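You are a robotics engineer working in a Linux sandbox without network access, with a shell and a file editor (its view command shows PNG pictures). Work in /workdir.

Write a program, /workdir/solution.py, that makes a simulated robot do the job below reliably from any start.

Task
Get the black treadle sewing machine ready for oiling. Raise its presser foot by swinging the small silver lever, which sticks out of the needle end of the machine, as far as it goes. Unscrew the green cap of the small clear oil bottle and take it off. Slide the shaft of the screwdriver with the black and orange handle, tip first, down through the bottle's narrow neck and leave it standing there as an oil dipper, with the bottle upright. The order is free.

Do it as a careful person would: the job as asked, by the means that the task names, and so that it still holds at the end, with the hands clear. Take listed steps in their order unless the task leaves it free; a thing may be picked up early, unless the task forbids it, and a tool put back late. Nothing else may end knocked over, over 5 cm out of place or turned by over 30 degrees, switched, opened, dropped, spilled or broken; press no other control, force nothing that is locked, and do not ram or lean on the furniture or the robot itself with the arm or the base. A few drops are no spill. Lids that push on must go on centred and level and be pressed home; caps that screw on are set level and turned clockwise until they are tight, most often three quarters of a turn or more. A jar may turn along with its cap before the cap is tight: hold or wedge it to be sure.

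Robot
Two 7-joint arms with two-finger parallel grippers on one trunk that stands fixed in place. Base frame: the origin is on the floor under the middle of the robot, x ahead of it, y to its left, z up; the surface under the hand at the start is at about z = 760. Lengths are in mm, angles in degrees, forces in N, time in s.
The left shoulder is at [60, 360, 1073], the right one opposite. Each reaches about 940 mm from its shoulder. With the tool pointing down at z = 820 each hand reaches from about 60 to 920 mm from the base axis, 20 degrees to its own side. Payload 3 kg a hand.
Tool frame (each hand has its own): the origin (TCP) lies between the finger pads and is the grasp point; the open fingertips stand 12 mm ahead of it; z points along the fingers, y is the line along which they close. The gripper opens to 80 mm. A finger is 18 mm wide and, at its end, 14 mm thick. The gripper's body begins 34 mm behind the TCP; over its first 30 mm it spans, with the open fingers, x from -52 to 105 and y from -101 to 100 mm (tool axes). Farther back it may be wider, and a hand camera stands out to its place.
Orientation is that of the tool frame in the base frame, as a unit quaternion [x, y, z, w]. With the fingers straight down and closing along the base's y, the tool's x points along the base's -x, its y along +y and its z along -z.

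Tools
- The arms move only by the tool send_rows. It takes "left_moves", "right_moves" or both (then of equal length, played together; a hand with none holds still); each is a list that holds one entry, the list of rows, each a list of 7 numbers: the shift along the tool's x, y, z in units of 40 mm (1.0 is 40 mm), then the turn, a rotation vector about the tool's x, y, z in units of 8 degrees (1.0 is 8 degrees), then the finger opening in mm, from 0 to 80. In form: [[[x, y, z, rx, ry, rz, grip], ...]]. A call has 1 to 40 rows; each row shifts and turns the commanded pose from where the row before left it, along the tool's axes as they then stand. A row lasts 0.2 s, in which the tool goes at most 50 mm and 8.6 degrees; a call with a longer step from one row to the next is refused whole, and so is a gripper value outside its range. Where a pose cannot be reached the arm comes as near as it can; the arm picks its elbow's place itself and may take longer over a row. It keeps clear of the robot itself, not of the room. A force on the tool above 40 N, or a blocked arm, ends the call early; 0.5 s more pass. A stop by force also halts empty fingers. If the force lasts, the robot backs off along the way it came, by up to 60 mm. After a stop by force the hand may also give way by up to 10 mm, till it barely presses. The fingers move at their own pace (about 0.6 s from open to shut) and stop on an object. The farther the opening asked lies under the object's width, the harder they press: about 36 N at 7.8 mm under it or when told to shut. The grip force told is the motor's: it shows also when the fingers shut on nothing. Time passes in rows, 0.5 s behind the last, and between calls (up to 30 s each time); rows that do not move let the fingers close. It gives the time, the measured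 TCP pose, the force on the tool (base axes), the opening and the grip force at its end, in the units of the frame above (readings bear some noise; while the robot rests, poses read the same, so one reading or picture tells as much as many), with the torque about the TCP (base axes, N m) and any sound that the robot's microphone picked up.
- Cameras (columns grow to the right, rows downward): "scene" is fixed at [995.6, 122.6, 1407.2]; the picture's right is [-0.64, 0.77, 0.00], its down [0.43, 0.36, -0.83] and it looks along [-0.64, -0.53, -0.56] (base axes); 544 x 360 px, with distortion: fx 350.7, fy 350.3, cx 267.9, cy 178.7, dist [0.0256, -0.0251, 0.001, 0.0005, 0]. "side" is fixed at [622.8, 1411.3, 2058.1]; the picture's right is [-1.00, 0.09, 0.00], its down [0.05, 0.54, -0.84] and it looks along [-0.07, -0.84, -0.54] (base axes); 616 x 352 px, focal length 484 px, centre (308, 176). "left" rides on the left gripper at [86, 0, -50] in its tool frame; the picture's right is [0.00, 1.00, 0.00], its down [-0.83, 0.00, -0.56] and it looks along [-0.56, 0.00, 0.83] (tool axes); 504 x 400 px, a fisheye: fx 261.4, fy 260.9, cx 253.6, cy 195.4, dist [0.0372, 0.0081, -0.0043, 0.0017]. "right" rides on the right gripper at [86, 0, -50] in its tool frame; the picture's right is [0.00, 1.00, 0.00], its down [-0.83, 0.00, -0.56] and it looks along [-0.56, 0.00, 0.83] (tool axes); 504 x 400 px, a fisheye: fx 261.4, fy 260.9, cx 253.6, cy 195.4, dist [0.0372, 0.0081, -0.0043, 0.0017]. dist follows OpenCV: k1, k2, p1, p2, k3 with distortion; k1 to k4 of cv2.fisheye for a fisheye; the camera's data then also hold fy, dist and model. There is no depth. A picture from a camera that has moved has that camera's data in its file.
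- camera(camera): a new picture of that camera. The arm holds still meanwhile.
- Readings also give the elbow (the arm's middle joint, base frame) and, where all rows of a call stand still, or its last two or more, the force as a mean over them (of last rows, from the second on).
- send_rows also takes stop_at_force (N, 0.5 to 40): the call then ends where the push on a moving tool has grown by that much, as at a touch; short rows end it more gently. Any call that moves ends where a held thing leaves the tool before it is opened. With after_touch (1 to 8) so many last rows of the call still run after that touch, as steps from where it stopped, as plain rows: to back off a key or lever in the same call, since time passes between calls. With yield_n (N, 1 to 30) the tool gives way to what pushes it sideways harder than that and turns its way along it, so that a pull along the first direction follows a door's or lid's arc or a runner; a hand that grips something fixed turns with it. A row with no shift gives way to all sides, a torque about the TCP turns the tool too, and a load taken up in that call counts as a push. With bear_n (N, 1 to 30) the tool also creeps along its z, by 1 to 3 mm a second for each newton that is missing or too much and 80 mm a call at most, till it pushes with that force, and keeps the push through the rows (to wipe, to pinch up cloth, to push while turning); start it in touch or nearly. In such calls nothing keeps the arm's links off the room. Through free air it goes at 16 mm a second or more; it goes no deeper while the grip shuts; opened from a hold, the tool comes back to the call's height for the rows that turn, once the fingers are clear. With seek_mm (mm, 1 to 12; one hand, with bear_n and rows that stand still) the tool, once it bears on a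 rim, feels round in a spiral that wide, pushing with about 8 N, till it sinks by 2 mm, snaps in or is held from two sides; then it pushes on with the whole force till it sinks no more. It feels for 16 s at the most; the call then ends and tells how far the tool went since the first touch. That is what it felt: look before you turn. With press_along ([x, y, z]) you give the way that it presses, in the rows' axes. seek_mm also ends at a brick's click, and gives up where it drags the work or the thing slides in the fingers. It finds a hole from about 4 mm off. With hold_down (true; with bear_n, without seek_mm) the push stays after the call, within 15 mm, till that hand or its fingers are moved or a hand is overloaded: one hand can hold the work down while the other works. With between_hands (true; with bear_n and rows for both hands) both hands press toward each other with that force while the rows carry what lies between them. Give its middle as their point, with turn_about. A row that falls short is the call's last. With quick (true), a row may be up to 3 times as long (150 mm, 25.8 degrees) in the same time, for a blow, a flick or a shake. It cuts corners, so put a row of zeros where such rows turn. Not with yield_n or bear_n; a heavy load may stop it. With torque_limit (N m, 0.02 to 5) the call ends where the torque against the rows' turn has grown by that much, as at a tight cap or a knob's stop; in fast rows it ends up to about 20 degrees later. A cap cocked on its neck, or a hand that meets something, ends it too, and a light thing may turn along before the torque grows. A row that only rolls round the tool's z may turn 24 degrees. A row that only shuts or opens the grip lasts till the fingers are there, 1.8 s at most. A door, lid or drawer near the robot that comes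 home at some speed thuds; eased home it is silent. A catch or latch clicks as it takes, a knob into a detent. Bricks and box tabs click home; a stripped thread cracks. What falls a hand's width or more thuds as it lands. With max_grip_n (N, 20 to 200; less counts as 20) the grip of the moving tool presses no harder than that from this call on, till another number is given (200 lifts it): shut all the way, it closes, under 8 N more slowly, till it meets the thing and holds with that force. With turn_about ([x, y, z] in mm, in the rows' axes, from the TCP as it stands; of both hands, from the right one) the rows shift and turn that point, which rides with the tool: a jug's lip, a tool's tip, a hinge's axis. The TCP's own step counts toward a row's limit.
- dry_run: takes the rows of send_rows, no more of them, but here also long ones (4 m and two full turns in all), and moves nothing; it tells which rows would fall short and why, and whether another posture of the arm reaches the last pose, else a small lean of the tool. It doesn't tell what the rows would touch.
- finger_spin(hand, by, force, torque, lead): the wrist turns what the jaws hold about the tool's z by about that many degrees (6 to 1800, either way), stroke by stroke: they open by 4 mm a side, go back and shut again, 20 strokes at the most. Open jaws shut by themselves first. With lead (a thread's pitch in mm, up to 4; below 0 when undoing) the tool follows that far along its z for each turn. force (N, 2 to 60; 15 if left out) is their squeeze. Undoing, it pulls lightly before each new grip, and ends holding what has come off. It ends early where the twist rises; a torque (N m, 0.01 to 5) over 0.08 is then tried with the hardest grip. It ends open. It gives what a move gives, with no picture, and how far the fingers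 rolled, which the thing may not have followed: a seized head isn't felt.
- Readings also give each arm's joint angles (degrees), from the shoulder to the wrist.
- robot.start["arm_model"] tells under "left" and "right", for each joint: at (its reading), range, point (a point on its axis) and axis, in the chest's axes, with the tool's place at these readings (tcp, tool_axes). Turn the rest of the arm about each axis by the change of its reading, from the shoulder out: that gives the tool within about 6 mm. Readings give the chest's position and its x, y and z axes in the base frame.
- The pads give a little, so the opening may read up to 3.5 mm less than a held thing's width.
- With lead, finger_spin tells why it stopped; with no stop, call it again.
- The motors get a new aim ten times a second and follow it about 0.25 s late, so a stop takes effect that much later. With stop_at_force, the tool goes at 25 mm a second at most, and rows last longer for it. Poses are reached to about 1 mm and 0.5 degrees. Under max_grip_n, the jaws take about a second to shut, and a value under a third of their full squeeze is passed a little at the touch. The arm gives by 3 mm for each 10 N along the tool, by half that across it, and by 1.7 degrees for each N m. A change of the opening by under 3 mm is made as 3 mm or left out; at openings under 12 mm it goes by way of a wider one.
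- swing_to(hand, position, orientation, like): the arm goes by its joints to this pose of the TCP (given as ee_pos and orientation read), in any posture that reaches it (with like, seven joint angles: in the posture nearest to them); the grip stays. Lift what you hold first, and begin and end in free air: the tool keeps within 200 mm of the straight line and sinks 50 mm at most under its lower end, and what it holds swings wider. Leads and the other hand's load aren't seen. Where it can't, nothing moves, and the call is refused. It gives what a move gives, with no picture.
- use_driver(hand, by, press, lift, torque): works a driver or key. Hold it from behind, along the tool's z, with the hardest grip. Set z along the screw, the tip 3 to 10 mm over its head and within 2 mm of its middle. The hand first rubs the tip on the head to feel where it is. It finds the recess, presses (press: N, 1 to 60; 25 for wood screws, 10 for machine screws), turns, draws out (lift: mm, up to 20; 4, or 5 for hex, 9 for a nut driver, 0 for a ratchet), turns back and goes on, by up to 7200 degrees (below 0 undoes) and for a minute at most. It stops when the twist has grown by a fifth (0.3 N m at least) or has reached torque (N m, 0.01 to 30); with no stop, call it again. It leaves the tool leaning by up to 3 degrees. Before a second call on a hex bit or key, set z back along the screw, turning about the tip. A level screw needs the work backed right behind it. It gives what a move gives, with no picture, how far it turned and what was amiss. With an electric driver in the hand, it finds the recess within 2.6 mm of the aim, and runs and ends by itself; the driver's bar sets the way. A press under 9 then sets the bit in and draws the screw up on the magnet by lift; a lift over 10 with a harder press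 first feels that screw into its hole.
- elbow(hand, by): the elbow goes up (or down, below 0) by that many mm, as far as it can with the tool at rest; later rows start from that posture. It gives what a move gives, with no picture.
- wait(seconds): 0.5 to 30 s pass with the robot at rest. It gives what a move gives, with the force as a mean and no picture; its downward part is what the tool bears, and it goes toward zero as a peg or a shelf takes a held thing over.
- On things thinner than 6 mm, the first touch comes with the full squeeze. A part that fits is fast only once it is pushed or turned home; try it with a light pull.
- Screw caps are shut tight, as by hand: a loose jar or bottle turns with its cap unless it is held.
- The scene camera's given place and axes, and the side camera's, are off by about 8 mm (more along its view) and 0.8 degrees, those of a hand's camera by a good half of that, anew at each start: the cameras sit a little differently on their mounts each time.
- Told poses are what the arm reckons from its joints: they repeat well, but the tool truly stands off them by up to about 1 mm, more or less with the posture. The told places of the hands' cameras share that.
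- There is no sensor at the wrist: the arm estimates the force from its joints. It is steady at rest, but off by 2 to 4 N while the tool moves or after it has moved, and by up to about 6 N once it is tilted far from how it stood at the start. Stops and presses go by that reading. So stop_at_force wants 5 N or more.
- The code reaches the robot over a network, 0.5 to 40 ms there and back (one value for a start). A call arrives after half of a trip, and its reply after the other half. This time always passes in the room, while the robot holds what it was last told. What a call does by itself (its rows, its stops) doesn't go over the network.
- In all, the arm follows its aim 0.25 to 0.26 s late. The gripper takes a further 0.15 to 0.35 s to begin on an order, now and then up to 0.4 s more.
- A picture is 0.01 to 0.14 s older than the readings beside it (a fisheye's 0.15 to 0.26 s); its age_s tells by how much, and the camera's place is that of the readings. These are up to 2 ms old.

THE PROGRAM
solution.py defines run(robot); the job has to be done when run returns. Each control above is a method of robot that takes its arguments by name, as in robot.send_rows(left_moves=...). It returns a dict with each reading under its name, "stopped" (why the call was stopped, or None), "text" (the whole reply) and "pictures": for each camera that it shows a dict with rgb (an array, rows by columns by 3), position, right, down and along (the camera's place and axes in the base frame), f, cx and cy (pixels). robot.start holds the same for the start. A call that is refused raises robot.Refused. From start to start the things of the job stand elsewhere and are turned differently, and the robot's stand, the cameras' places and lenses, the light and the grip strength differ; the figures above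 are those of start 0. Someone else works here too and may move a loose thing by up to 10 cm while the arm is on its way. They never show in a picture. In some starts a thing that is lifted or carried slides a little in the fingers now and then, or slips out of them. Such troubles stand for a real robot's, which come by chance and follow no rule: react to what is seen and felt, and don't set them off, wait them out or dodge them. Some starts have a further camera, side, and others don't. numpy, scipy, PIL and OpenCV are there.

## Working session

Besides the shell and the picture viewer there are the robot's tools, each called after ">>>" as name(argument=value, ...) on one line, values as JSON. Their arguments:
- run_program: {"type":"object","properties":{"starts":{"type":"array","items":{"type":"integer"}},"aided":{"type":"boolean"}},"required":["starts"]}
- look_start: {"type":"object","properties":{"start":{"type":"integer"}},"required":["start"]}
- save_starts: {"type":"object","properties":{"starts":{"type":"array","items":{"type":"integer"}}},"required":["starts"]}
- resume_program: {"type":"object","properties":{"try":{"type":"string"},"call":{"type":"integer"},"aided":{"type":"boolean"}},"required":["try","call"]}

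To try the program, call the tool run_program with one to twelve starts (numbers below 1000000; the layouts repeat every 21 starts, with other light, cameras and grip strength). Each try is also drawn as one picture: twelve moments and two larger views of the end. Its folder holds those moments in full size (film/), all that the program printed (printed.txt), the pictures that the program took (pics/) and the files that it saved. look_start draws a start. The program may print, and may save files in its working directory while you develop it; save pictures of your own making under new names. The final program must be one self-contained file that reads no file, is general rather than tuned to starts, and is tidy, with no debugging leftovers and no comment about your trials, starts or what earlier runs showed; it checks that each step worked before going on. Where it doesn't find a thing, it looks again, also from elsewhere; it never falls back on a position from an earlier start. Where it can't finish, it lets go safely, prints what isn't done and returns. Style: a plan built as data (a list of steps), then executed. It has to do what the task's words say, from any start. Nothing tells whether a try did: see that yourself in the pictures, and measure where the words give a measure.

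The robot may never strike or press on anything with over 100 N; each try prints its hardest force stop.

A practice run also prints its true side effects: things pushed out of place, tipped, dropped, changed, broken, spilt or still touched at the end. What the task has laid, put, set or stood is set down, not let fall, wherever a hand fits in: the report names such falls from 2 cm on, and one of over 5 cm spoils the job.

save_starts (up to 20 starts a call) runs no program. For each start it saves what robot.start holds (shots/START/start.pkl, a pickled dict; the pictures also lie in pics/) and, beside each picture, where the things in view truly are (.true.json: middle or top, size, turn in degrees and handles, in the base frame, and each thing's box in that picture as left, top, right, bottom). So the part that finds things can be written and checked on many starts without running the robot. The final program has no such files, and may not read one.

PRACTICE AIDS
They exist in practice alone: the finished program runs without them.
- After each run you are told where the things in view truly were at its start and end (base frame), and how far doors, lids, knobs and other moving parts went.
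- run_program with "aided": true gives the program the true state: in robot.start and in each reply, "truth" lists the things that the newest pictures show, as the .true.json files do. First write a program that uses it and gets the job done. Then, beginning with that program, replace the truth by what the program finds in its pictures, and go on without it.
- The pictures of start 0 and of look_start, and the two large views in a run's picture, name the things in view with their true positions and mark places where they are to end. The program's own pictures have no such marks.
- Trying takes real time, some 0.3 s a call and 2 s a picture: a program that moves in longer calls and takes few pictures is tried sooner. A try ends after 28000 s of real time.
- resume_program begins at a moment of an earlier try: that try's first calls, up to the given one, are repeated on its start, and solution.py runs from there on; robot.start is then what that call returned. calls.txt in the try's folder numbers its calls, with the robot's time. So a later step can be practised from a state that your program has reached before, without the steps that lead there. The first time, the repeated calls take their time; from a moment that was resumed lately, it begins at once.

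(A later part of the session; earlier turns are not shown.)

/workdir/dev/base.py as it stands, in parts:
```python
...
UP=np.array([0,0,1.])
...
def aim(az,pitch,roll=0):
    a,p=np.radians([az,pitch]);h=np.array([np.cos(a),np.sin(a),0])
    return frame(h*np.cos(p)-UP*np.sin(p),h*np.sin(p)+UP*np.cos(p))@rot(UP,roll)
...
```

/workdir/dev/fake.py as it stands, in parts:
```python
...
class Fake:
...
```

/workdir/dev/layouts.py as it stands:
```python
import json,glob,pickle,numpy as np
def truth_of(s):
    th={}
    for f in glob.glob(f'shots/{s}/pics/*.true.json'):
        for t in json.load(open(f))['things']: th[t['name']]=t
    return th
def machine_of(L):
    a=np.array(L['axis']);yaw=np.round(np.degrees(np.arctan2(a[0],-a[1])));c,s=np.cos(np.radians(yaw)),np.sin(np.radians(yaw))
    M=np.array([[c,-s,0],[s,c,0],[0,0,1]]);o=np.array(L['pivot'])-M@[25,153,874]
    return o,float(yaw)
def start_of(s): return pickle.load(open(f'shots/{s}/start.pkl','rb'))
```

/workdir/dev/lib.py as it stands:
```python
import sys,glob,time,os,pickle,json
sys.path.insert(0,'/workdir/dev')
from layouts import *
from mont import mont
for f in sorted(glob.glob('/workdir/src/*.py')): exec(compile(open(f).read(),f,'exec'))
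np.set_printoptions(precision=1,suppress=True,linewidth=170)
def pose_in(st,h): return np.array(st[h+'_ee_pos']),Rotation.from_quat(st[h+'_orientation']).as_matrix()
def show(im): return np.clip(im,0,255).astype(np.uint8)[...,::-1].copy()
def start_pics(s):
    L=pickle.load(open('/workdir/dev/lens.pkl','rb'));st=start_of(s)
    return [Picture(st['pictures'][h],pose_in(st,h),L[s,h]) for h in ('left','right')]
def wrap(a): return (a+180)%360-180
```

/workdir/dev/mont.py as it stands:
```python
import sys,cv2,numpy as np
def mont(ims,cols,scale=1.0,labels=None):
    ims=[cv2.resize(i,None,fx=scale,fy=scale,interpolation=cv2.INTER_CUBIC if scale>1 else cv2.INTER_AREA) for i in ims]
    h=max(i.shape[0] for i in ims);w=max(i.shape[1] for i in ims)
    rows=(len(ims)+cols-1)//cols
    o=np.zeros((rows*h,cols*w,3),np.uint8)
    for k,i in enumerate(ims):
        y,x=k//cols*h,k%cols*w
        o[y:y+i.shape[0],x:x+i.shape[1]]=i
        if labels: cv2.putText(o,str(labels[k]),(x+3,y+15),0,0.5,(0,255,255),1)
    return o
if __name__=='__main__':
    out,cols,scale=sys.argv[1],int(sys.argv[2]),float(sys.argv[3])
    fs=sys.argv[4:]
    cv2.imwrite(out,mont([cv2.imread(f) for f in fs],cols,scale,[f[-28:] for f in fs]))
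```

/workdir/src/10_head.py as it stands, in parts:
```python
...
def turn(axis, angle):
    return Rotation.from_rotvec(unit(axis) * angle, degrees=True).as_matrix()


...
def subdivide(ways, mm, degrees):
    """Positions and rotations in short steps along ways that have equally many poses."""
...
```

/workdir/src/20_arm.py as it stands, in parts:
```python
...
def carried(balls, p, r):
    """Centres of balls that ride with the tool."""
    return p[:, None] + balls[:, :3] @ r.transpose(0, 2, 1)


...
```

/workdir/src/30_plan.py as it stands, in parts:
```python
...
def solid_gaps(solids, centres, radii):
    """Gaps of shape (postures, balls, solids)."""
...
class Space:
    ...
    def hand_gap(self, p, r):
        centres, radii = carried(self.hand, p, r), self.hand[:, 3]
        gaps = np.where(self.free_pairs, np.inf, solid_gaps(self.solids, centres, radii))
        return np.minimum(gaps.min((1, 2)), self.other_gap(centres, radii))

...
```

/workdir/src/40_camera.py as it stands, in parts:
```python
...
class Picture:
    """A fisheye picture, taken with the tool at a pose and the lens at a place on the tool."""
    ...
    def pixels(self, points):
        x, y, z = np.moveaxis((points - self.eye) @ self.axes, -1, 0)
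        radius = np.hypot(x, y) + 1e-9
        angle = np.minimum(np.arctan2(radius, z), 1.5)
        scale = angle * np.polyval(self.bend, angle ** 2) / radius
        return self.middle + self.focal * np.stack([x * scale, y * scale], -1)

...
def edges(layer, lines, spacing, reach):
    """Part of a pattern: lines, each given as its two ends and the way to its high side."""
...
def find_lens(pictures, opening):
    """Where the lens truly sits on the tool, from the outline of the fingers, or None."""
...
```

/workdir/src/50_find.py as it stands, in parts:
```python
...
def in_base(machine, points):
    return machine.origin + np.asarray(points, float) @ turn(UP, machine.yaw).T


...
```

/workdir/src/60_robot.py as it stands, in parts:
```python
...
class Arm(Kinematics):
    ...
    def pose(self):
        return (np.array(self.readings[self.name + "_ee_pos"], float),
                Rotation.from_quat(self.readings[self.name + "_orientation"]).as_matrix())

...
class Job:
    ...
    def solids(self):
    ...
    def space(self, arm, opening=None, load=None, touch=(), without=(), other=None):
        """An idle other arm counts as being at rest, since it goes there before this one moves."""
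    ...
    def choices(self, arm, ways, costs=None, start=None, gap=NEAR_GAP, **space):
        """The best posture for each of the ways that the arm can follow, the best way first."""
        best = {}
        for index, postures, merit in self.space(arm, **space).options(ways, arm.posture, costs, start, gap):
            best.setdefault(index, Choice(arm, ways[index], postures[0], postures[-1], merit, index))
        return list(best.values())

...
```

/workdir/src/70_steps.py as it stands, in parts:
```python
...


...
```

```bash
LEVER_PADDLE = np.array([-65.0, 0.0, 19.0])     # from there to the top of the paddle, when it is up
LEVER_SWING = 50.0
FINGERS_SHUT = np.array([9.0, 14.0])            # half the sides of the two fingertips together


def rest_posture(job, arm):
    """A posture at the arm's own side, well away from the work."""
    work = in_base(job.machine, (-150, 150, 900))
    ways = [[(np.array([x, y * np.sign(arm.shoulder[1]), z]), aim(azimuth, 90))]
            for x, y, z, azimuth in product((100, 220, 340), (380, 520, 660), (1120, 1220), (135, 180, 225))]
    costs = [-min(norm(way[0][0] - work), 560) / 4 for way in ways]
    choices = job.choices(arm, ways, costs, gap=40)
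    return choices[0].first if choices else arm.posture


def survey(job):
    """Calibrates the hand cameras and finds the machine; the hands turn to look again."""
    shots = [[(job.start_pictures.pop(arm.name), arm.pose)] if arm.name in job.start_pictures else []
             for arm in job.arms]
    for angle in (0, 35, -70, 35):
        for arm, taken in zip(job.arms, shots):
            if angle or not taken:
                arm.glide([(arm.target[0], arm.target[1] @ turn(UP, angle))])
                taken.append((arm.call("camera", camera=arm.name)["pictures"][arm.name], arm.pose))
            arm.lens = find_lens([Picture(*shot, LENS) for shot in taken], arm.width)
        if any(arm.lens is None for arm in job.arms):
            continue
        job.overview = [Picture(*shot, arm.lens) for arm, taken in zip(job.arms, shots) for shot in taken]
        job.machine = find_machine(job.overview)
        if job.machine is not None:
            for arm in job.arms:
                arm.rest, arm.resting = rest_posture(job, arm), False
            job.bottle = locate_bottle(job, job.overview)
            job.driver = find_lying_driver(job.overview, job.machine)
            return
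    raise Setback("the sewing machine is not to be seen")


def lever_pose(machine, rotation, angle):
    """The pose at which the leading corner of the shut fingers touches the paddle at this angle."""
    swing = turn(UP, machine.yaw) @ turn(-Y, angle)
    corner = np.append(FINGERS_SHUT * np.tanh(-5 * swing[:, 2] @ rotation[:, :2]), FINGERTIP)
    return in_base(machine, LEVER_PIVOT) + swing @ LEVER_PADDLE - rotation @ corner, rotation


def lever_way(machine, rotation):
    push = [lever_pose(machine, rotation, angle) for angle in (-14, 0, 14, 28, 42, LEVER_SWING, 59)]
    return [(push[0][0] - rotation[:, 2] * 70, rotation), *push]


def swing_lever(job):
    """Pushes the lever down along its arc until its stop is felt."""
    picture = job.look(in_base(job.machine, [(-80, 165, 770), (-80, 60, 770), (20, 175, 770)]), 250,
                       (40, 55))
    job.machine = find_machine([picture], job.machine) or job.machine
    ways = [lever_way(job.machine, aim(job.machine.yaw + azimuth, pitch, roll))
            for azimuth, pitch, roll in product(range(-75, 1, 15), (25, 40, 55), range(0, 360, 30))]
    choice = job.travel([choice for arm in job.arms for choice in
                         job.choices(arm, ways, opening=0, touch=["lever"])], "the lever")
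    arm, (standoff, above, *push) = choice.arm, choice.way
    arm.jaws(0)
    job.check_way(arm, [above, *push], touch=["lever"])
    arm.glide([above])
    stopped = arm.move(push[:4], mm=6) or arm.move(push[4:], mm=1.5, stop_at_force=12)
    job.lever_down = bool(stopped) and norm(arm.pose[0] - push[4][0]) < 7
    nearest = np.argmin([norm(pose[0] - arm.pose[0]) for pose in push])
    arm.move([*push[:nearest][::-1], above, standoff], mm=15)
    arm.jaws(OPEN)
    if not job.lever_down:
        raise Setback("the lever's stop was not felt where it should be")


# ---------------------------------------------------------------------------------------------
# The steps: the bottle and its cap
# ---------------------------------------------------------------------------------------------

HOLD_LEVEL, CAP_GRIP_LEVEL = 820.0, 911.0
BOTTLE_FORCE, CAP_FORCE = 30, 30
THREAD_PITCH, THREAD_TURN, STROKE = 3.0, 420.0, 60.0
CAP_OPENING = 56.0
CAP_BALLS = np.array([[0, 0, 3, 18.0]])
BOTTLE = ["bottle", "neck"]


def locate_bottle(job, pictures):
    """The foot of the bottle: by the cap while that is on, else by the oil; or None."""
    if not job.uncapped:
        cap = find_cap(pictures, job.machine)
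        return None if cap is None else at_height(cap, TABLE)
    places = table_lattice(job.machine, 6, TABLE)
    others = [solid for solid in job.solids() if solid.name not in ["table", "dipper", *BOTTLE]]
    clear = solid_gaps(others, places[None] + UP * 5, np.full(len(places), 15.0))[0].min(1) > 0
    return find_oil(pictures, places[clear & (norm(places - job.bottle) < 130)])


def find_bottle(job, pictures=()):
    near = None if job.bottle is None else job.bottle + UP * 90
    job.bottle = job.seek("bottle", lambda pictures: locate_bottle(job, pictures), pictures, near)


def find_things(job):
    """Finds what the first pictures did not show, so that the arms keep clear of it."""
    if job.bottle is None:
        find_bottle(job)
    if job.driver is None:
        find_driver(job)


def hold_way(foot, rotation):
    grip = at_height(foot, HOLD_LEVEL) + UP * 25 * rotation[2, 2] + UP * 2
    back = -unit(at_height(rotation[:, 2], 0))
    return [(grip + back * 105 + UP * 60, rotation), (grip + back * 62 + UP * 10, rotation), (grip, rotation)]


def hold_choices(job, arm):
    ways = [hold_way(job.bottle, aim(job.machine.yaw + azimuth, pitch))
            for azimuth, pitch in product(range(-110, 111, 10), (3, 8))]
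    return job.choices(arm, ways, opening=OPEN, without=BOTTLE)


def spin_way(foot, azimuth):
    grip = at_height(foot, CAP_GRIP_LEVEL)
    return [(grip + UP * 80, aim(azimuth, 90)), (grip, aim(azimuth, 90)),
            (grip + UP, aim(azimuth + STROKE, 90))]


def spin_choices(job, arm, foot, holder_posture):
    ways = [spin_way(foot, job.machine.yaw + azimuth) for azimuth in range(0, 360, 15)]
    return job.choices(arm, ways, opening=CAP_OPENING, without=BOTTLE, other=holder_posture)


def partnered(job, holds, foot):
    """Those choices for the holder that leave the other hand a way to turn the cap at `foot`."""
    pairs = [(hold, spin_choices(job, job.other(hold.arm), foot, hold.last)) for hold in holds]
    return [hold._replace(merit=min(hold.merit, spins[0].merit) + (hold.merit + spins[0].merit) / 4)
            for hold, spins in pairs if spins]


def hold_bottle(job):
    """Takes the bottle by its body, so that the other hand can get at the cap if there is a way."""
    holds = [choice for arm in job.arms for choice in hold_choices(job, arm)[:14]]
    choice = job.travel(partnered(job, holds, job.bottle) or holds, "the bottle")
    arm, rotation, expected = choice.arm, choice.way[0][1], job.bottle
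    arm.jaws(OPEN)
    find_bottle(job, [arm.picture()])
    if norm(job.bottle - expected) > 15 or norm(arm.pose[0] - choice.way[0][0]) > 5:
        raise Setback("the bottle is not where it was")
    way = hold_way(job.bottle, rotation)
    job.check_way(arm, way, without=BOTTLE)
    arm.glide(way[:2])
    if not arm.move(way[2:], mm=5, stop_at_force=9):
        arm.jaws(0, BOTTLE_FORCE)
        if abs(arm.width - 2 * BOTTLE_RADIUS) < 5:
            arm.holds = "bottle"
            return
    arm.jaws(OPEN)
    arm.move(way[1::-1])
    raise Setback("the bottle did not come between the fingers")


def carry_way(arm, foot, goal):
    p, r = arm.target
    shift = goal - foot
    return [(p, r), (p + UP * 12, r), (p + shift + UP * 12, r), (p + shift, r)]


def carry_bottle(job, arm, goal):
    """Carries the bottle just above the table and stands it down."""
    *over, down = carry_way(arm, job.bottle, goal)[1:]
    job.bottle = goal
    if not arm.move(over, mm=10):
        arm.move([down], mm=3)
    if abs(arm.width - 2 * BOTTLE_RADIUS) > 5 or norm(arm.pose[0] - down[0]) > 5:
        job.bottle = goal + at_height(arm.pose[0] - down[0], 0)
        let_go_of_bottle(job, arm)
        raise Setback("the bottle did not stay in the hand")


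def bring_bottle_in_reach(job, holder):
    """Moves the bottle as little as it takes for the other hand to get at its cap."""
    places = table_lattice(job.machine, 35, TABLE)
    places = places[on_free_table(job, places, 38, BOTTLE) & (norm(places - job.bottle) < 260)]
    ways = [carry_way(holder, job.bottle, place) for place in places]
    load = np.array([[*(at_height(job.bottle, z) - holder.target[0]) @ holder.target[1], 27]
                     for z in (790, 830, 885)])
    carries = job.choices(holder, ways, norm(places - job.bottle) / 3, holder.posture, gap=0, load=load,
                          without=BOTTLE, touch=["table"])
    for carry in carries[:25]:
        spins = spin_choices(job, job.other(holder), places[carry.index], carry.last)
        if spins and spins[0].merit > 30:
            job.bottle_home = job.bottle if job.bottle_home is None else job.bottle_home
            carry_bottle(job, holder, places[carry.index])
            return
    let_go_of_bottle(job, holder)
    raise Setback("there is no place where both hands get at the bottle")


def unscrew_cap(job):
    """Turns the cap stroke by stroke, and lifts it once it has come off its thread."""
    holder = job.holder_of("bottle")
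    arm = job.other(holder)
    if not spin_choices(job, arm, job.bottle, holder.posture):
        bring_bottle_in_reach(job, holder)
    choice = job.travel(spin_choices(job, arm, job.bottle, holder.posture), "the cap")
    arm.jaws(CAP_OPENING)
    foot = locate_bottle(job, [arm.picture()])
    if foot is not None and norm(foot - job.bottle) < 12:
        job.bottle = foot
    above, grip, turned = [(at_height(job.bottle, p[2]), r) for p, r in choice.way]
    job.check_way(arm, [above, grip, turned], without=BOTTLE)
    arm.glide([above, (grip[0] + UP * 25, grip[1])])
    if not arm.move([grip], mm=4, stop_at_force=9):
        for stroke in range(1, 19):
            arm.call("finger_spin", hand=arm.name, by=-STROKE, force=CAP_FORCE, lead=-THREAD_PITCH,
                     torque=1.5)
            arm.target, arm.opening = arm.pose, CAP_OPENING
            level = grip[0] + UP * THREAD_PITCH * min(stroke * STROKE / 360, 1)
            arm.glide([(level, grip[1])], degrees=8)
            if stroke * STROKE >= THREAD_TURN and lift_cap(arm):
                job.uncapped = True
                arm.holds, arm.load = "cap", CAP_BALLS
                return
    arm.move([above])
    raise Setback("the cap did not come off")


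def lift_cap(arm):
    """Pulls lightly; a cap that is still on its thread is let go again."""
    seat = arm.target
    arm.jaws(0, CAP_FORCE)
    if not arm.move([arm.shifted(UP * 14)], mm=2, stop_at_force=9) and abs(arm.width - 33) < 5:
        return True
    arm.jaws(CAP_OPENING)
    arm.glide([seat])
    return False


def on_free_table(job, places, radius, without=()):
    """Which of the places on the table have this much room around them."""
    solids = [solid._replace(low=TABLE) for solid in job.solids()
              if solid.name not in ["table", "wall", "laundry", *without]]
    local = (places - job.machine.origin) @ turn(UP, job.machine.yaw)
    low, high = np.transpose(TABLE_TOP)
    return ((solid_gaps(solids, places[None] + UP * 3, np.full(len(places), radius))[0].min(1) > 0)
            & (local[:, :2] > low + radius).all(1) & (local[:, :2] < high - radius).all(1))


def lay_cap_down(job):
    """Lays the cap on the table, away from the bottle and the screwdriver."""
    arm = job.holder_of("cap")
    arm.glide([(at_height(arm.target[0], max(arm.target[0][2], 950)), arm.target[1])])
    places = table_lattice(job.machine, 30, TABLE)
    places = places[on_free_table(job, places, 45)]
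    home = job.bottle if job.bottle_home is None else job.bottle_home
    in_the_way = [Solid("", (home + job.bottle) / 2, np.array([norm(home - job.bottle) / 2, 0]), 25,
                        TABLE, 800, bearing(home - job.bottle))]
    in_the_way += [solid for solid in job.solids() if solid.name == "driver"]
    room = solid_gaps(in_the_way, places[None] + UP * 3, np.zeros(len(places)))[0].min(1)
    places, room = places[room > 45], room[room > 45]
    ways, costs = [], []
    for (place, free), angle in product(zip(places, room), range(-150, 181, 30)):
        r = turn(UP, angle) @ arm.target[1]
        ways.append([(at_height(place, arm.target[0][2]), r), (place + UP * 22, r), (place + UP * 12, r)])
        costs.append(norm(place - job.bottle) / 12 + abs(angle) / 12 - min(free, 110) / 3)
    space = dict(opening=CAP_OPENING, touch=["table"])
    straight = job.choices(arm, [[arm.target, *way] for way in ways], costs, arm.posture, **space)
    way = straight[0].way[1:] if straight else job.travel(job.choices(arm, ways, costs, **space),
                                                          "a place for the cap").way
    arm.glide(way[:2])
    arm.move([arm.shifted(-UP * 13)], mm=1.5, stop_at_force=7)
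    job.cap = at_height(way[2][0], TABLE)
    arm.jaws(CAP_OPENING)
    arm.holds, arm.load = None, NO_LOAD
    arm.glide(way[:1])


def let_go_of_bottle(job, arm):
    arm.jaws(OPEN)
    arm.holds = None
    arm.glide(hold_way(job.bottle, arm.target[1])[1::-1], mm=15)


def leave_bottle(job):
    """Stands the bottle where it belongs and lets go of it."""
    arm = job.holder_of("bottle")
    job.send_to_rest(job.other(arm))
    if job.bottle_home is not None:
        carry_bottle(job, arm, job.bottle_home)
        job.bottle_home = None
    let_go_of_bottle(job, arm)


# ---------------------------------------------------------------------------------------------
# The steps: the screwdriver
# ---------------------------------------------------------------------------------------------

DRIVER_OPENING = 56.0
TIP_CLEARANCE = 22.0            # of the tip over the neck, while it is lined up
DRIVER_SIGHTS = (-94, -13, 95)  # along the screwdriver: its butt, its collar and its tip


def find_driver(job, pictures=()):
    near = None if job.driver is None else job.driver.collar
    job.driver = job.seek("screwdriver", lambda pictures: find_lying_driver(pictures, job.machine),
                          pictures, near)


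def driver_balls(grip):
    return np.array([[*grip.collar + grip.direction * along, radius] for along, radius in
                     ((-86, 17), (-60, 17), (-35, 16), (-12, 15), (15, 7), (35, 8), (55, 9), (75, 10),
                      (95, 11))])


def pick_way(driver, along, lean, side):
    """From above onto the handle; the fingers lean toward the tip, the camera is on either end."""
    flat = unit(at_height(driver.direction, 0))
    rotation = axes(flat * np.sin(np.radians(lean)) - UP * np.cos(np.radians(lean)), flat * side)
    grip = driver.collar + driver.direction * along + UP * 2
    return [(grip - rotation[:, 2] * 110, rotation), (grip - rotation[:, 2] * 35, rotation),
            (grip, rotation), (grip - rotation[:, 2] * 30 + UP * 30, rotation)]


def grip_of(driver, pose):
    return Driver((driver.collar - pose[0]) @ pose[1], driver.direction @ pose[1])


def held_driver(grip, pose):
    return Driver(pose[0] + pose[1] @ grip.collar, pose[1] @ grip.direction)


def dip_way(foot, grip, azimuth):
    """Tip over the neck, collar on the neck, and away from the handle."""
    rotation = axes(-UP, heading(azimuth)) @ axes(grip.direction, UP).T
    seated = at_height(foot, NECK_LEVEL) - rotation @ grip.collar
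    return [(seated + UP * (SHAFT + TIP_CLEARANCE), rotation), (seated, rotation)]


def dip_choices(job, arm, grip, start=None, lead=()):
    """Ways into the bottle; with `start`, straight on from that posture and the poses of `lead`."""
    space = dict(opening=OPEN, load=driver_balls(grip), touch=BOTTLE, without=["driver"])
    ways = [dip_way(job.bottle, grip, job.machine.yaw + azimuth) for azimuth in range(-135, 136, 15)]
    if start is not None:
        ways = [[lead, (at_height(lead[0], way[0][0][2]), way[0][1]), *way] for way in ways]
    return job.choices(arm, ways, start=start, **space)


def pick_driver(job):
    """Takes the screwdriver by its handle, with an arm and a grip that can bring it into the bottle."""
    grips = list(product((-62, -50, -38), range(-30, 31, 10), (1, -1)))
    ways = [pick_way(job.driver, *grip) for grip in grips]
    costs = [abs(along + 56) / 2 + abs(lean - 5) / 3 for along, lean, side in grips]
    choices = []
    for arm in job.arms:
        for pick in job.choices(arm, ways, costs, opening=DRIVER_OPENING, touch=["table", "bed"],
                                without=["driver"])[:10]:
            grip = grip_of(job.driver, pick.way[2])
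            straight = dip_choices(job, arm, grip, pick.last, pick.way[-1])
            dips = straight or dip_choices(job, arm, grip)
            if dips:
                choices.append(pick._replace(merit=pick.merit + dips[0].merit / 2 + 25 * bool(straight)))
    choice = job.travel(choices, "the screwdriver")
    arm, expected = choice.arm, job.driver
    arm.jaws(OPEN)
    find_driver(job, [arm.picture()])
    if (norm(job.driver.collar - expected.collar) > 20 or job.driver.direction @ expected.direction < 0.98
            or norm(arm.pose[0] - choice.way[0][0]) > 5):
        raise Setback("the screwdriver is not where it was")
    way = pick_way(job.driver, *grips[choice.index])
    arm.opening = DRIVER_OPENING
    job.check_way(arm, way, touch=["table", "bed"], without=["driver"])
    arm.glide(way[:2])
    arm.move(way[2:3], mm=5, stop_at_force=9)
    arm.jaws(0)
    if abs(arm.width - 31) < 6:
        job.grip = grip_of(job.driver, arm.pose)
        arm.move(way[3:], mm=10)
        if abs(arm.width - 31) < 6:
            arm.holds, arm.load, job.driver = "screwdriver", driver_balls(job.grip), None
            return
    arm.jaws(DRIVER_OPENING)
    arm.move(way[:1])
    raise Setback("the screwdriver did not come between the fingers")


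def dip_driver(job):
    """Brings the tip over the neck, lines it up by the other hand's camera, and slides it in."""
    arm = job.holder_of("screwdriver")
    straight = dip_choices(job, arm, job.grip, arm.posture, arm.target)
    if straight:
        arm.glide(straight[0].way[1:3])
    else:
        job.travel(dip_choices(job, arm, job.grip), "the bottle's neck")
    azimuth = bearing(arm.target[1][:, 2])
    held = held_driver(job.grip, arm.pose)
    sights = [held.collar + held.direction * along for along in DRIVER_SIGHTS] + [job.bottle + UP * 50]
    pictures = []
    for _ in range(2):
        pictures.append(job.look(sights, 280, (10, 25, 40), [picture.eye for picture in pictures]))
    seen = find_raised_driver(pictures, held)
    if seen is None:
        raise Setback("the screwdriver is not to be seen in the hand")
    job.grip = grip_of(seen, arm.pose)
    above, seated = dip_way(job.bottle, job.grip, azimuth)
    job.check_way(arm, [above, seated], touch=BOTTLE)
    arm.glide([above], mm=10, degrees=3)
    stopped = arm.move([(seated[0] + UP * 16, seated[1])], mm=5, stop_at_force=8)
    stopped = stopped or arm.move([(seated[0] - UP * 6, seated[1])], mm=1.2, stop_at_force=7)
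    if arm.pose[0][2] - seated[0][2] > 14:
        arm.move([above])
        raise Setback("the screwdriver did not go into the neck")
    arm.jaws(OPEN)
    arm.holds, arm.load, job.dipped = None, NO_LOAD, True
    arm.glide([arm.shifted(-unit(at_height(arm.target[1][:, 2], 0)) * 70)], mm=12)


def check_dipper(job):
    """Makes sure by eye that the screwdriver stands in the bottle."""
    standing = Driver(at_height(job.bottle, NECK_LEVEL), -UP)
    sights = [standing.collar + UP * 90, standing.collar, job.bottle + UP * 50]
    pictures = []
    for _ in range(2):
        pictures.append(job.look(sights, 260, (20, 35), [picture.eye for picture in pictures]))
    seen = find_raised_driver(pictures, standing)
    job.checked = seen is not None and norm(seen.collar - standing.collar) < 15
    if not job.checked:
        raise Setback("the screwdriver does not stand in the bottle")


def clear_hands(job):
    for arm in sorted(job.arms, key=lambda arm: -norm(arm.posture - arm.rest)):
        job.send_to_rest(arm)


E
cat > src/80_run.py <<'E'
# ---------------------------------------------------------------------------------------------
# The plan and its execution
# ---------------------------------------------------------------------------------------------

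# A step is taken when it is not done, the steps that it needs are, and it has tries left.
Step = namedtuple("Step", "name action done needs tries")

PLAN = [
    Step("find the sewing machine", survey, lambda job: job.machine, [], 2),
    Step("find the bottle and the screwdriver", find_things,
         lambda job: job.bottle is not None and (job.driver or job.grip), ["find the sewing machine"], 2),
    Step("raise the presser foot", swing_lever, lambda job: job.lever_down, ["find the sewing machine"], 3),
    Step("hold the bottle", hold_bottle, lambda job: job.holder_of("bottle") or job.uncapped,
         ["find the bottle and the screwdriver"], 6),
    Step("unscrew the cap", unscrew_cap, lambda job: job.uncapped, ["hold the bottle"], 4),
    Step("lay the cap down", lay_cap_down, lambda job: job.uncapped and not job.holder_of("cap"),
         ["unscrew the cap"], 3),
    Step("leave the bottle in its place", leave_bottle, lambda job: not job.holder_of("bottle"),
         ["lay the cap down"], 3),
    Step("pick up the screwdriver", pick_driver, lambda job: job.holder_of("screwdriver") or job.dipped,
         ["lay the cap down", "leave the bottle in its place"], 8),
    Step("slide the screwdriver into the bottle", dip_driver, lambda job: job.dipped,
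         ["pick up the screwdriver"], 6),
    Step("check the dipper", check_dipper, lambda job: job.checked,
         ["slide the screwdriver into the bottle"], 3),
    Step("clear the hands", clear_hands, lambda job: all(arm.resting for arm in job.arms),
         ["find the sewing machine"], 3),
]


def run(robot):
    job = Job(robot)
    tries = {step.name: step.tries for step in PLAN}
    while True:
        done = {step.name for step in PLAN if step.done(job)}
        step = next((step for step in PLAN if step.name not in done and done.issuperset(step.needs)
                     and tries[step.name]), None)
        if step is None:
            break
        tries[step.name] -= 1
        try:
            step.action(job)
        except Setback as setback:
            print(f"{step.name}: {setback}")
    undone = [step.name for step in PLAN if step.name not in done]
    print("Not done: " + "; ".join(undone) if undone else "The machine is ready for oiling.")
E
cat > dev/fake.py <<'E'
"""kinematic stand-in"""
import lib
from lib import *
G=lib.__dict__
class Refused(Exception): pass
class Fake:
    Refused=Refused
    def __init__(s,n):
        s.start=start_of(n);s.T=truth_of(n);s.K={h:Kinematics(h,s.start) for h in ('left','right')};s.q={h:np.array(s.start[h+'_joint angles']) for h in s.K}
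        s.cmd={h:pose_in(s.start,h) for h in s.K};s.w={h:80. for h in s.K};s.calls=0;s.pics=0;s.hold={h:None for h in s.K}
        o,yaw=machine_of(s.T['treadle machine foot lever']);s.m=Machine(at_height(o,0),yaw);s.b=at_height(s.T['hair oil bottle']['centre'],TABLE)
        D=s.T['cross screwdriver'];s.d=Driver(at_height(D['centre'],DRIVER_LEVEL),unit(heading(D['yaw'])-UP*DRIVER_SLOPE));s.log=[];s.path=0
    def rep(s,stopped=None):
        s.calls+=1;r={'stopped':stopped,'text':''}
        for h,K in s.K.items():
            (p,),(R,)=K.tool(s.q[h][None]);r[h+'_ee_pos']=p;r[h+'_orientation']=Rotation.from_matrix(R).as_quat();r[h+'_joint angles']=s.q[h];r[h+'_width']=s.w[h];r[h+'_wrist_force']=[0,0,0]
        return r
    def jaw(s,h,w):
        p,R=s.cmd[h]
        if w>0: s.w[h]=w;s.hold[h]=None;return
        if s.hold[h]: return
        s.w[h]=0
        if norm(p-at_height(s.b,820))<12: s.w[h]=49.5;s.hold[h]=('b',s.b-p)
        elif norm(p-at_height(s.b,912))<8: s.w[h]=33;s.hold[h]=('c',)
        else:
            a=(p-s.d.collar)@s.d.direction
            if norm(p-s.d.collar-a*s.d.direction)<10: s.w[h]=31 if a<0 else 5;s.hold[h]=('d',grip_of(s.d,(p,R)))
    def go(s,h,p,R):
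        s.cmd[h]=(p,R);K=s.K[h]
        s.q[h]=np.clip(K.follow(s.q[h][None],p[None],R[None])[0],K.limits[:,0],K.limits[:,1])
        if s.hold[h] and s.hold[h][0]=='b': s.b=at_height(p+s.hold[h][1],TABLE)
        if s.hold[h] and s.hold[h][0]=='d': s.d=held_driver(s.hold[h][1],(p,R))
    def send_rows(s,left_moves=None,right_moves=None,**k):
        h='left' if left_moves else 'right';rows=(left_moves or right_moves)[0];assert len(rows)<=40
        for r in np.array(rows):
            assert norm(r[:3])*40<=50 and norm(r[3:6])*8<=8.6
            s.jaw(h,r[6]);p,R=s.cmd[h];s.go(h,p+R@r[:3]*40,R@Rotation.from_rotvec(r[3:6]*8,degrees=True).as_matrix())
            if k.get('stop_at_force') and s.w[h]==0 and norm(lever_pose(s.m,R,51)[0]-s.cmd[h][0])<2.5: return s.rep('force')
        return s.rep()
    def swing_to(s,hand,position,orientation,like):
        s.path+=np.abs(s.q[hand]-like).max();s.q[hand]=np.array(like);s.go(hand,np.array(position),Rotation.from_quat(orientation).as_matrix());return s.rep()
    def wait(s,seconds): return s.rep()
    def camera(s,camera): s.pics+=1;return {**s.rep(),'pictures':{camera:s.start0[camera]}}
    def finger_spin(s,hand,by,**k):
        for i in range(10):
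            p,R=s.cmd[hand];s.go(hand,p,R@turn(UP,by/10))
        return s.rep()
def trial(n,verbose=False):
    F=Fake(n);F.start0=dict(F.start['pictures'])
    G['find_lens']=lambda *a:LENS;G['find_machine']=lambda *a:F.m
    G['find_cap']=lambda *a,**k:F.b+UP*141;G['find_oil']=lambda *a:F.b;G['find_lying_driver']=lambda *a:F.d;G['find_raised_driver']=lambda *a:F.d
    o=[]
    if not hasattr(Job,'t0'): Job.t0=Job.travel
    def travel(job,choices,purpose):
        c=Job.t0(job,choices,purpose)
        if 'view' not in purpose or verbose: o.append(f"{purpose[4:9]}:{c.arm.name[0]}{c.merit:.0f}/{len(choices)}")
        return c
    Job.travel=travel
    t=time.time();run(F);print(n,*o,'calls',F.calls,'pics',F.pics,'deg',int(F.path),'t',round(time.time()-t))
if __name__=='__main__':
    for n in sys.argv[1:]: trial(int(n))
E
export OMP_NUM_THREADS=1 OPENBLAS_NUM_THREADS=1; python3 dev/fake.py 0 1 2 > /tmp/a 2>&1 & python3 dev/fake.py 3 6 9 > /tmp/b 2>&1; wait; cat /tmp/a /tmp/b
```

```text
The machine is ready for oiling.
0 lever:r63/12 bottl:l60/14 cap:r46/2 screw:r119/9 calls 106 pics 8 deg 1528 t 7
raise the presser foot: no arm has a free way to the lever
raise the presser foot: no arm has a free way to the lever
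raise the presser foot: no arm has a free way to the lever
Not done: raise the presser foot
1 bottl:r68/14 cap:l55/4 screw:l91/1 calls 99 pics 10 deg 1240 t 6
slide the screwdriver into the bottle: the right arm's way is not free
slide the screwdriver into the bottle: the right arm's way is not free
check the dipper: the left arm has no free way to its rest
check the dipper: the left arm has no free way to its rest
check the dipper: the left arm has no free way to its rest
clear the hands: the left arm has no free way to its rest
clear the hands: the left arm has no free way to its rest
clear the hands: the left arm has no free way to its rest
Not done: check the dipper; clear the hands
2 lever:r63/15 bottl:l72/14 cap:r61/1 ace f:r42/14 screw:r125/14 calls 127 pics 10 deg 1868 t 41
raise the presser foot: no arm has a free way to the lever
raise the presser foot: no arm has a free way to the lever
raise the presser foot: no arm has a free way to the lever
Not done: raise the presser foot
3 bottl:r66/27 cap:l51/2 screw:l117/19 calls 111 pics 10 deg 1597 t 16
unscrew the cap: there is no place where both hands get at the bottle
unscrew the cap: there is no place where both hands get at the bottle
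unscrew the cap: there is no place where both hands get at the bottle
unscrew the cap: there is no place where both hands get at the bottle
Not done: unscrew the cap; lay the cap down; leave the bottle in its place; pick up the screwdriver; slide the screwdriver into the bottle; check the dipper
6 lever:r59/24 bottl:r52/13 bottl:r55/13 bottl:r55/13 bottl:r55/13 bottl:r55/13 calls 65 pics 6 deg 375 t 5
pick up the screwdriver: no arm has a free way to the screwdriver
pick up the screwdriver: no arm has a free way to the screwdriver
pick up the screwdriver: no arm has a free way to the screwdriver
pick up the screwdriver: no arm has a free way to the screwdriver
pick up the screwdriver: no arm has a free way to the screwdriver
pick up the screwdriver: no arm has a free way to the screwdriver
pick up the screwdriver: no arm has a free way to the screwdriver
pick up the screwdriver: no arm has a free way to the screwdriver
Not done: pick up the screwdriver; slide the screwdriver into the bottle; check the dipper
9 lever:l53/5 bottl:r81/14 cap:l56/4 calls 63 pics 3 deg 677 t 3
```

```bash
cd /workdir; cat > dev/t14.py <<'E'
from fake import *
def job_of(n):
    F=Fake(n);F.start0=dict(F.start['pictures'])
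    G['find_lens']=lambda *a:LENS;G['find_machine']=lambda *a:F.m
    G['find_cap']=lambda *a,**k:F.b+UP*141;G['find_oil']=lambda *a:F.b;G['find_lying_driver']=lambda *a:F.d;G['find_raised_driver']=lambda *a:F.d
    j=Job(F);survey(j);return j
def why(j,ways,par,top=4,**sp):
    S=j.space(j.arms[0],**sp);p,r=subdivide(ways,25,12);res=[]
    for i in range(len(ways)):
        g=np.where(S.free_pairs,np.inf,solid_gaps(S.solids,carried(S.hand,p[i],r[i]),S.hand[:,3]));t,b,k=np.unravel_index(g.argmin(),g.shape)
        res.append((g.min(),i,S.solids[k].name,S.hand[b],t))
    res.sort(key=lambda x:-x[0])
    print('  hand-free',sum(x[0]>4 for x in res),'arms',[len(j.choices(a,ways,**sp)) for a in j.arms])
    for g,i,n,b,t in res[:top]: print('   ',round(float(g),1),par[i],n,b,t)
if __name__=='__main__':
  for n in range(21):
    j=job_of(n)
    par=list(product(range(-120,31,10),range(10,81,10),range(0,360,15)));ways=[lever_way(j.machine,aim(j.machine.yaw+a,p,r)) for a,p,r in par]
    C=[j.choices(a,ways,opening=0,touch=['lever']) for a in j.arms]
    print(n,[len(c) for c in C],[(par[c[0].index],int(c[0].merit)) for c in C if c])
    if min(map(len,C))==0 and n in (1,3): why(j,ways,par,opening=0,touch=['lever'])
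E
export OMP_NUM_THREADS=1 OPENBLAS_NUM_THREADS=1; python3 dev/t14.py
```

```text
0 [0, 52] [((-50, 20, 45), 57)]
1 [2, 0] [((-80, 40, 315), 33)]
  hand-free 2 arms [2, 0]
    5.4 (-90, 30, 300) head [ 0.  7.  2. 11.] 3
    5.3 (-80, 40, 315) neck [  0.  72. -78.  32.] 12
    3.0 (-70, 40, 315) bottle [-39.   0. -68.  16.] 11
    2.8 (-80, 30, 300) driver [  0. -72. -78.  32.] 13
2 [36, 34] [((-60, 30, 30), 46), ((-60, 30, 30), 55)]
3 [0, 0] []
  hand-free 4 arms [0, 0]
    5.6 (-90, 20, 300) rags [  0. -72. -78.  32.] 13
    5.5 (-80, 40, 315) head [ 93.   0. -62.  22.] 8
    5.4 (-90, 30, 300) head [ 0.  7.  2. 11.] 3
    4.1 (-80, 30, 300) bottle [-39.   0. -68.  16.] 11
4 [0, 122] [((-40, 20, 30), 58)]
5 [94, 0] [((-80, 40, 135), 52)]
6 [0, 130] [((-40, 20, 30), 56)]
7 [102, 105] [((-60, 20, 15), 48), ((-50, 20, 30), 58)]
8 [69, 78] [((-60, 20, 15), 47), ((-50, 30, 30), 55)]
9 [55, 0] [((-80, 40, 135), 53)]
10 [5, 0] [((-80, 20, 120), 26)]
11 [102, 107] [((-60, 20, 30), 48), ((-50, 30, 30), 54)]
12 [0, 72] [((-40, 20, 30), 59)]
13 [2, 0] [((-80, 20, 135), 24)]
14 [102, 110] [((-60, 20, 15), 48), ((-50, 20, 30), 58)]
15 [118, 23] [((-60, 20, 15), 58), ((-30, 20, 30), 50)]
16 [52, 51] [((-60, 30, 30), 47), ((-50, 30, 30), 56)]
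17 [34, 0] [((-70, 30, 15), 54)]
18 [72, 80] [((-60, 30, 30), 46), ((-50, 30, 30), 56)]
19 [0, 7] [((-10, 20, 60), 38)]
20 [70, 0] [((-40, 20, 30), 55)]
```

```bash
cd /workdir; python3 dev/mont.py view/a.png 3 0.9 runs/003_start2/pics/{005,008,010,012,015}_left.png runs/004_start2/pics/037_left.png
```

```text
(no output)
```

View /workdir/view/a.png

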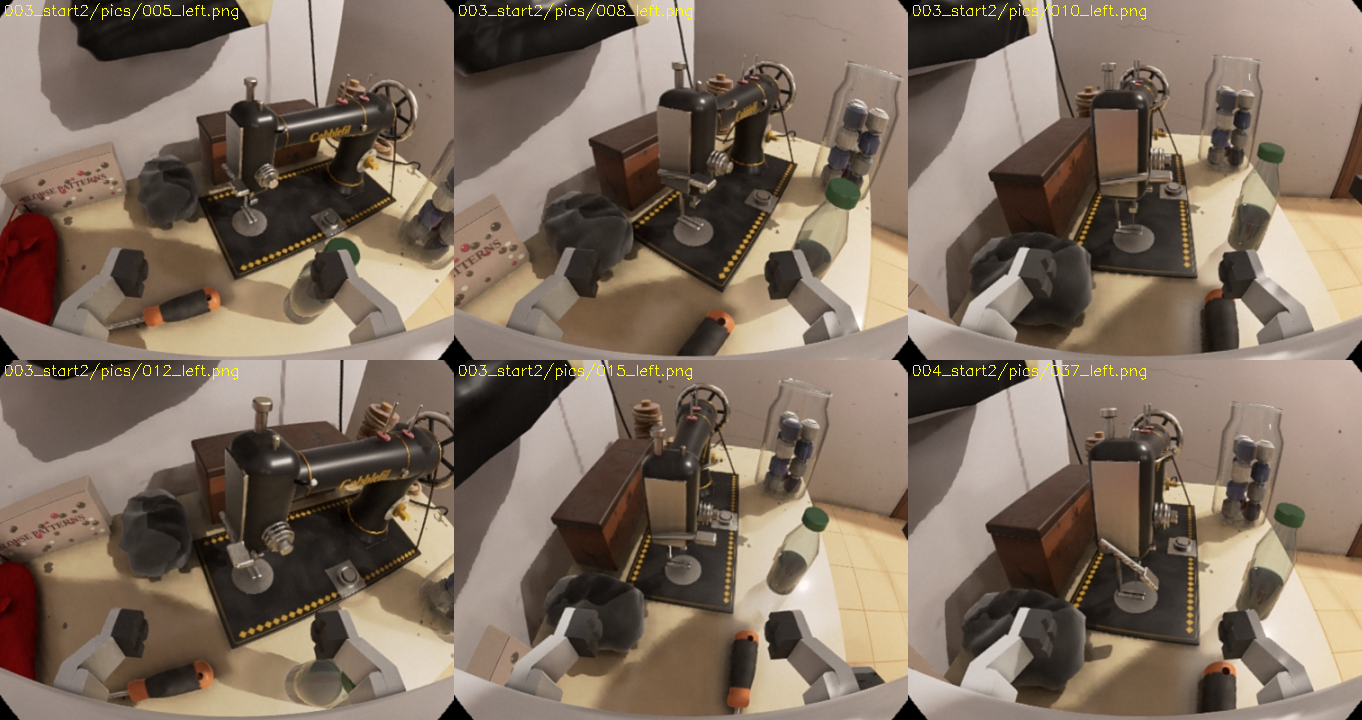

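```bash
cd /workdir; cat > dev/t15.py <<'E'
from t14 import *
def lever_pose(machine, rotation, angle, finger):
    swing = turn(UP, machine.yaw) @ turn(-Y, angle)
    corner = np.append(np.array([9,7]) * np.tanh(-5 * swing[:, 2] @ rotation[:, :2]), FINGERTIP)+Y*finger*47
    return in_base(machine, LEVER_PIVOT) + swing @ LEVER_PADDLE - rotation @ corner, rotation
def lever_way(machine, rotation,finger):
    push = [lever_pose(machine, rotation, angle,finger) for angle in (-14, 0, 14, 28, 42, LEVER_SWING, 57)]
    return [(push[0][0] - rotation[:, 2] * 50, rotation), *push]
for n in range(21):
    j=job_of(n)
    par=list(product(range(-90,31,10),range(20,81,10),range(0,360,15),(1,-1)));ways=[lever_way(j.machine,aim(j.machine.yaw+a,p,r),f) for a,p,r,f in par]
    C=[j.choices(a,ways,touch=['lever']) for a in j.arms]
    S=j.space(j.arms[0],touch=['lever'])
    gap=lambda w:int(S.hand_gap(*[x[0] for x in subdivide([w],10,10)]).min())
    print(n,[len(c) for c in C],[(par[k.index],int(k.merit),gap(k.way)) for c in C for k in c[:2]])
E
export OMP_NUM_THREADS=1 OPENBLAS_NUM_THREADS=1; time python3 dev/t15.py
```

```text
0 [0, 170] [((-50, 20, 30, 1), 59, 11), ((-50, 20, 45, 1), 58, 11)]
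1 [2, 0] [((-80, 20, 15, 1), 44, 4), ((-90, 30, 300, -1), 35, 5)]
2 [87, 70] [((-80, 30, 15, -1), 54, 7), ((-80, 40, 30, -1), 53, 5), ((-50, 20, 45, 1), 58, 11), ((-50, 20, 30, 1), 58, 11)]
3 [0, 0] []
4 [0, 248] [((-50, 20, 330, -1), 58, 11), ((-40, 20, 30, 1), 58, 11)]
5 [195, 0] [((-90, 20, 330, -1), 55, 10), ((-80, 20, 330, -1), 54, 11)]
6 [0, 250] [((-50, 20, 45, 1), 57, 11), ((-50, 20, 30, 1), 57, 11)]
7 [222, 220] [((-70, 20, 345, -1), 57, 11), ((-70, 20, 0, -1), 57, 11), ((-50, 20, 45, 1), 58, 11), ((-40, 20, 60, 1), 58, 10)]
8 [177, 174] [((-70, 20, 345, -1), 56, 11), ((-70, 20, 0, -1), 56, 11), ((-50, 20, 45, 1), 57, 11), ((-40, 20, 60, 1), 57, 10)]
9 [192, 0] [((-80, 20, 345, -1), 54, 10), ((-70, 20, 30, 1), 54, 10)]
10 [10, 11] [((-80, 40, 225, 1), 44, 5), ((-90, 20, 135, 1), 40, 5), ((-50, 20, 60, 1), 49, 10), ((-60, 20, 45, 1), 46, 11)]
11 [219, 218] [((-70, 20, 345, -1), 57, 11), ((-70, 20, 0, -1), 56, 11), ((-40, 20, 60, 1), 55, 10), ((-50, 20, 45, 1), 55, 11)]
12 [0, 204] [((-50, 20, 30, -1), 59, 11), ((-60, 20, 15, -1), 58, 11)]
13 [3, 8] [((-90, 40, 150, 1), 32, 5), ((-80, 50, 165, 1), 27, 4), ((-80, 50, 165, 1), 32, 4), ((-70, 20, 315, -1), 32, 10)]
14 [227, 221] [((-70, 20, 345, -1), 57, 11), ((-70, 20, 0, -1), 56, 11), ((-60, 20, 15, -1), 58, 11), ((-50, 20, 15, -1), 58, 10)]
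15 [247, 75] [((-70, 20, 345, -1), 58, 11), ((-80, 20, 345, -1), 58, 10), ((-30, 20, 30, -1), 57, 9), ((-40, 30, 30, -1), 57, 9)]
16 [138, 123] [((-70, 20, 345, -1), 57, 11), ((-70, 20, 0, -1), 57, 11), ((-50, 20, 45, 1), 58, 11), ((-50, 20, 30, 1), 57, 11)]
17 [69, 0] [((-70, 20, 30, 1), 57, 10), ((-50, 20, 30, 1), 57, 11)]
18 [157, 151] [((-70, 20, 345, -1), 57, 11), ((-70, 20, 0, -1), 55, 11), ((-50, 20, 45, 1), 58, 11), ((-50, 20, 60, 1), 58, 10)]
19 [11, 31] [((-40, 40, 180, 1), 29, 5), ((-30, 30, 180, 1), 22, 7), ((-10, 30, 30, -1), 52, 6), ((-20, 30, 30, -1), 52, 7)]
20 [195, 0] [((-70, 20, 345, -1), 57, 11), ((-70, 20, 30, 1), 57, 10)]
real	2m7.036s
user	1m50.651s
sys	0m14.633s
```

```bash
cd /workdir; cat >> dev/lib.py <<'E'
def old_pic(f,lens=None):
    c=json.load(open(f[:-4]+'.json'));c['rgb']=cv2.imread(f)[...,::-1].copy()
    A=np.column_stack([c['right'],c['down'],c['along']]);R=A@(LENS_AXES@turn(UP,90)).T;R=Rotation.from_matrix(R).as_matrix();pose=(np.array(c['position'])-R@LENS,R)
    if lens is None: lens=find_lens([Picture(c,pose,LENS)],80.2)
    P=Picture(c,pose,lens);P.rgb=c['rgb'];P.lens=lens;return P
def flat(P,m,o,ex,ey,nx,ny,S=3,step=20):
    g=np.stack(np.meshgrid(np.arange(0,nx,1/S),np.arange(0,ny,1/S)),-1);pts=np.array(o,float)+g[...,:1]*np.array(ex)+g[...,1:]*np.array(ey)
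    im=show(cv2.remap(P.rgb,P.pixels(in_base(m,pts)).astype(np.float32),None,cv2.INTER_CUBIC)*1.25)
    for ax,(e,n) in enumerate(((ex,nx),(ey,ny))):
        k=np.abs(e).argmax()
        for t in range(n):
            v=o[k]+t*e[k]
            if v%step==0:
                a,b=((t*S,0),(t*S,ny*S)) if ax==0 else ((0,t*S),(nx*S,t*S));ov=im.copy();cv2.line(ov,a,b,(0,255,0));im=cv2.addWeighted(im,.7,ov,.3,0);cv2.putText(im,str(int(v)),(a[0]+1,a[1]+10),0,.35,(0,255,255))
    return im
E
cat > dev/t16.py <<'E'
from lib import *
m=Machine(np.array([835,-305,0.]),0)
P={k:old_pic(f'runs/003_start2/pics/{k}_left.png') for k in ('005','008','010','012','015')}
for k,p in P.items(): print(k,p.lens-LENS,p.eye-m.origin)
q=old_pic('runs/006_start2/pics/005_left.png');print(q.eye-m.origin,q.lens-LENS)
ims=[flat(P['010'],m,(60,120,1020),(-1,0,0),(0,0,-1),140,220),flat(q,m,(-45,190,1020),(0,-1,0),(0,0,-1),140,220),flat(P['012'],m,(-45,190,1020),(0,-1,0),(0,0,-1),140,220)]
cv2.imwrite('view/a.png',mont(ims,3))
E
python3 dev/t16.py
```

```text
005 [ 5.  -0.3 -0.8] [-214.9  246.2 1086.1]
008 [ 5.3 -0.4 -0.4] [-134.3  326.9 1026.8]
010 [ 1.5 -2.5  0.6] [ -32.2  366.4 1002.6]
012 [ 5.  -0.4 -0.7] [-133.3  206.6 1065.5]
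015 [ 1.6 -2.6  0.8] [ -41.6  336.3 1082.2]
[-292.8  207.1  925.8] [ 5.2 -0.2 -0.3]
```

View /workdir/view/a.png

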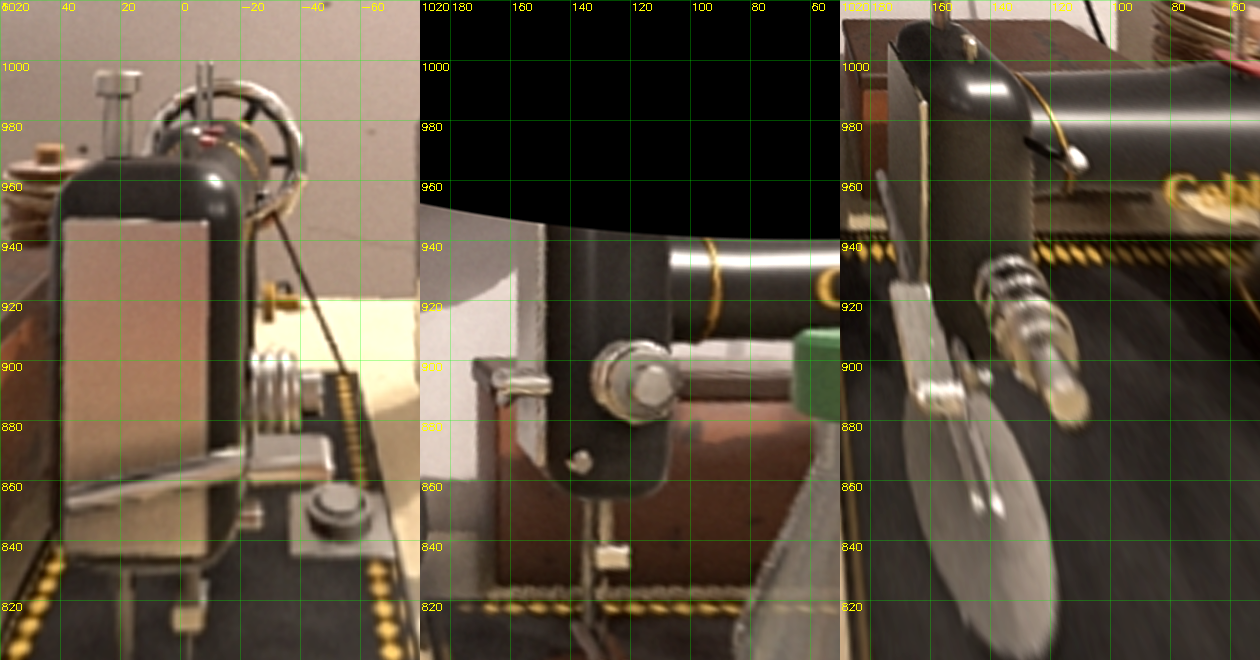

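```bash
cd /workdir; cat > dev/t17.py <<'E'
from lib import *
ims=[]
for k in ('008','010','015'):
    P=old_pic(f'runs/003_start2/pics/{k}_left.png')
    im=cv2.resize(show(P.rgb),None,fx=2,fy=2,interpolation=cv2.INTER_CUBIC)
    _,b,d=edges('light',FINGER_EDGES,1.5,0)
    for side in (1,-1):
        for u in P.pixels(P.pose[0]+((b+Y*40.1)*[1,side,1])@P.pose[1].T): cv2.circle(im,tuple(np.round(u*2+.5).astype(int)),1,(0,0,255),-1)
    ims.append(np.hstack([im[470:750,60:380],im[470:750,640:960]]))
cv2.imwrite('view/a.png',mont(ims,2))
E
python3 dev/t17.py
```

```text
(no output)
```

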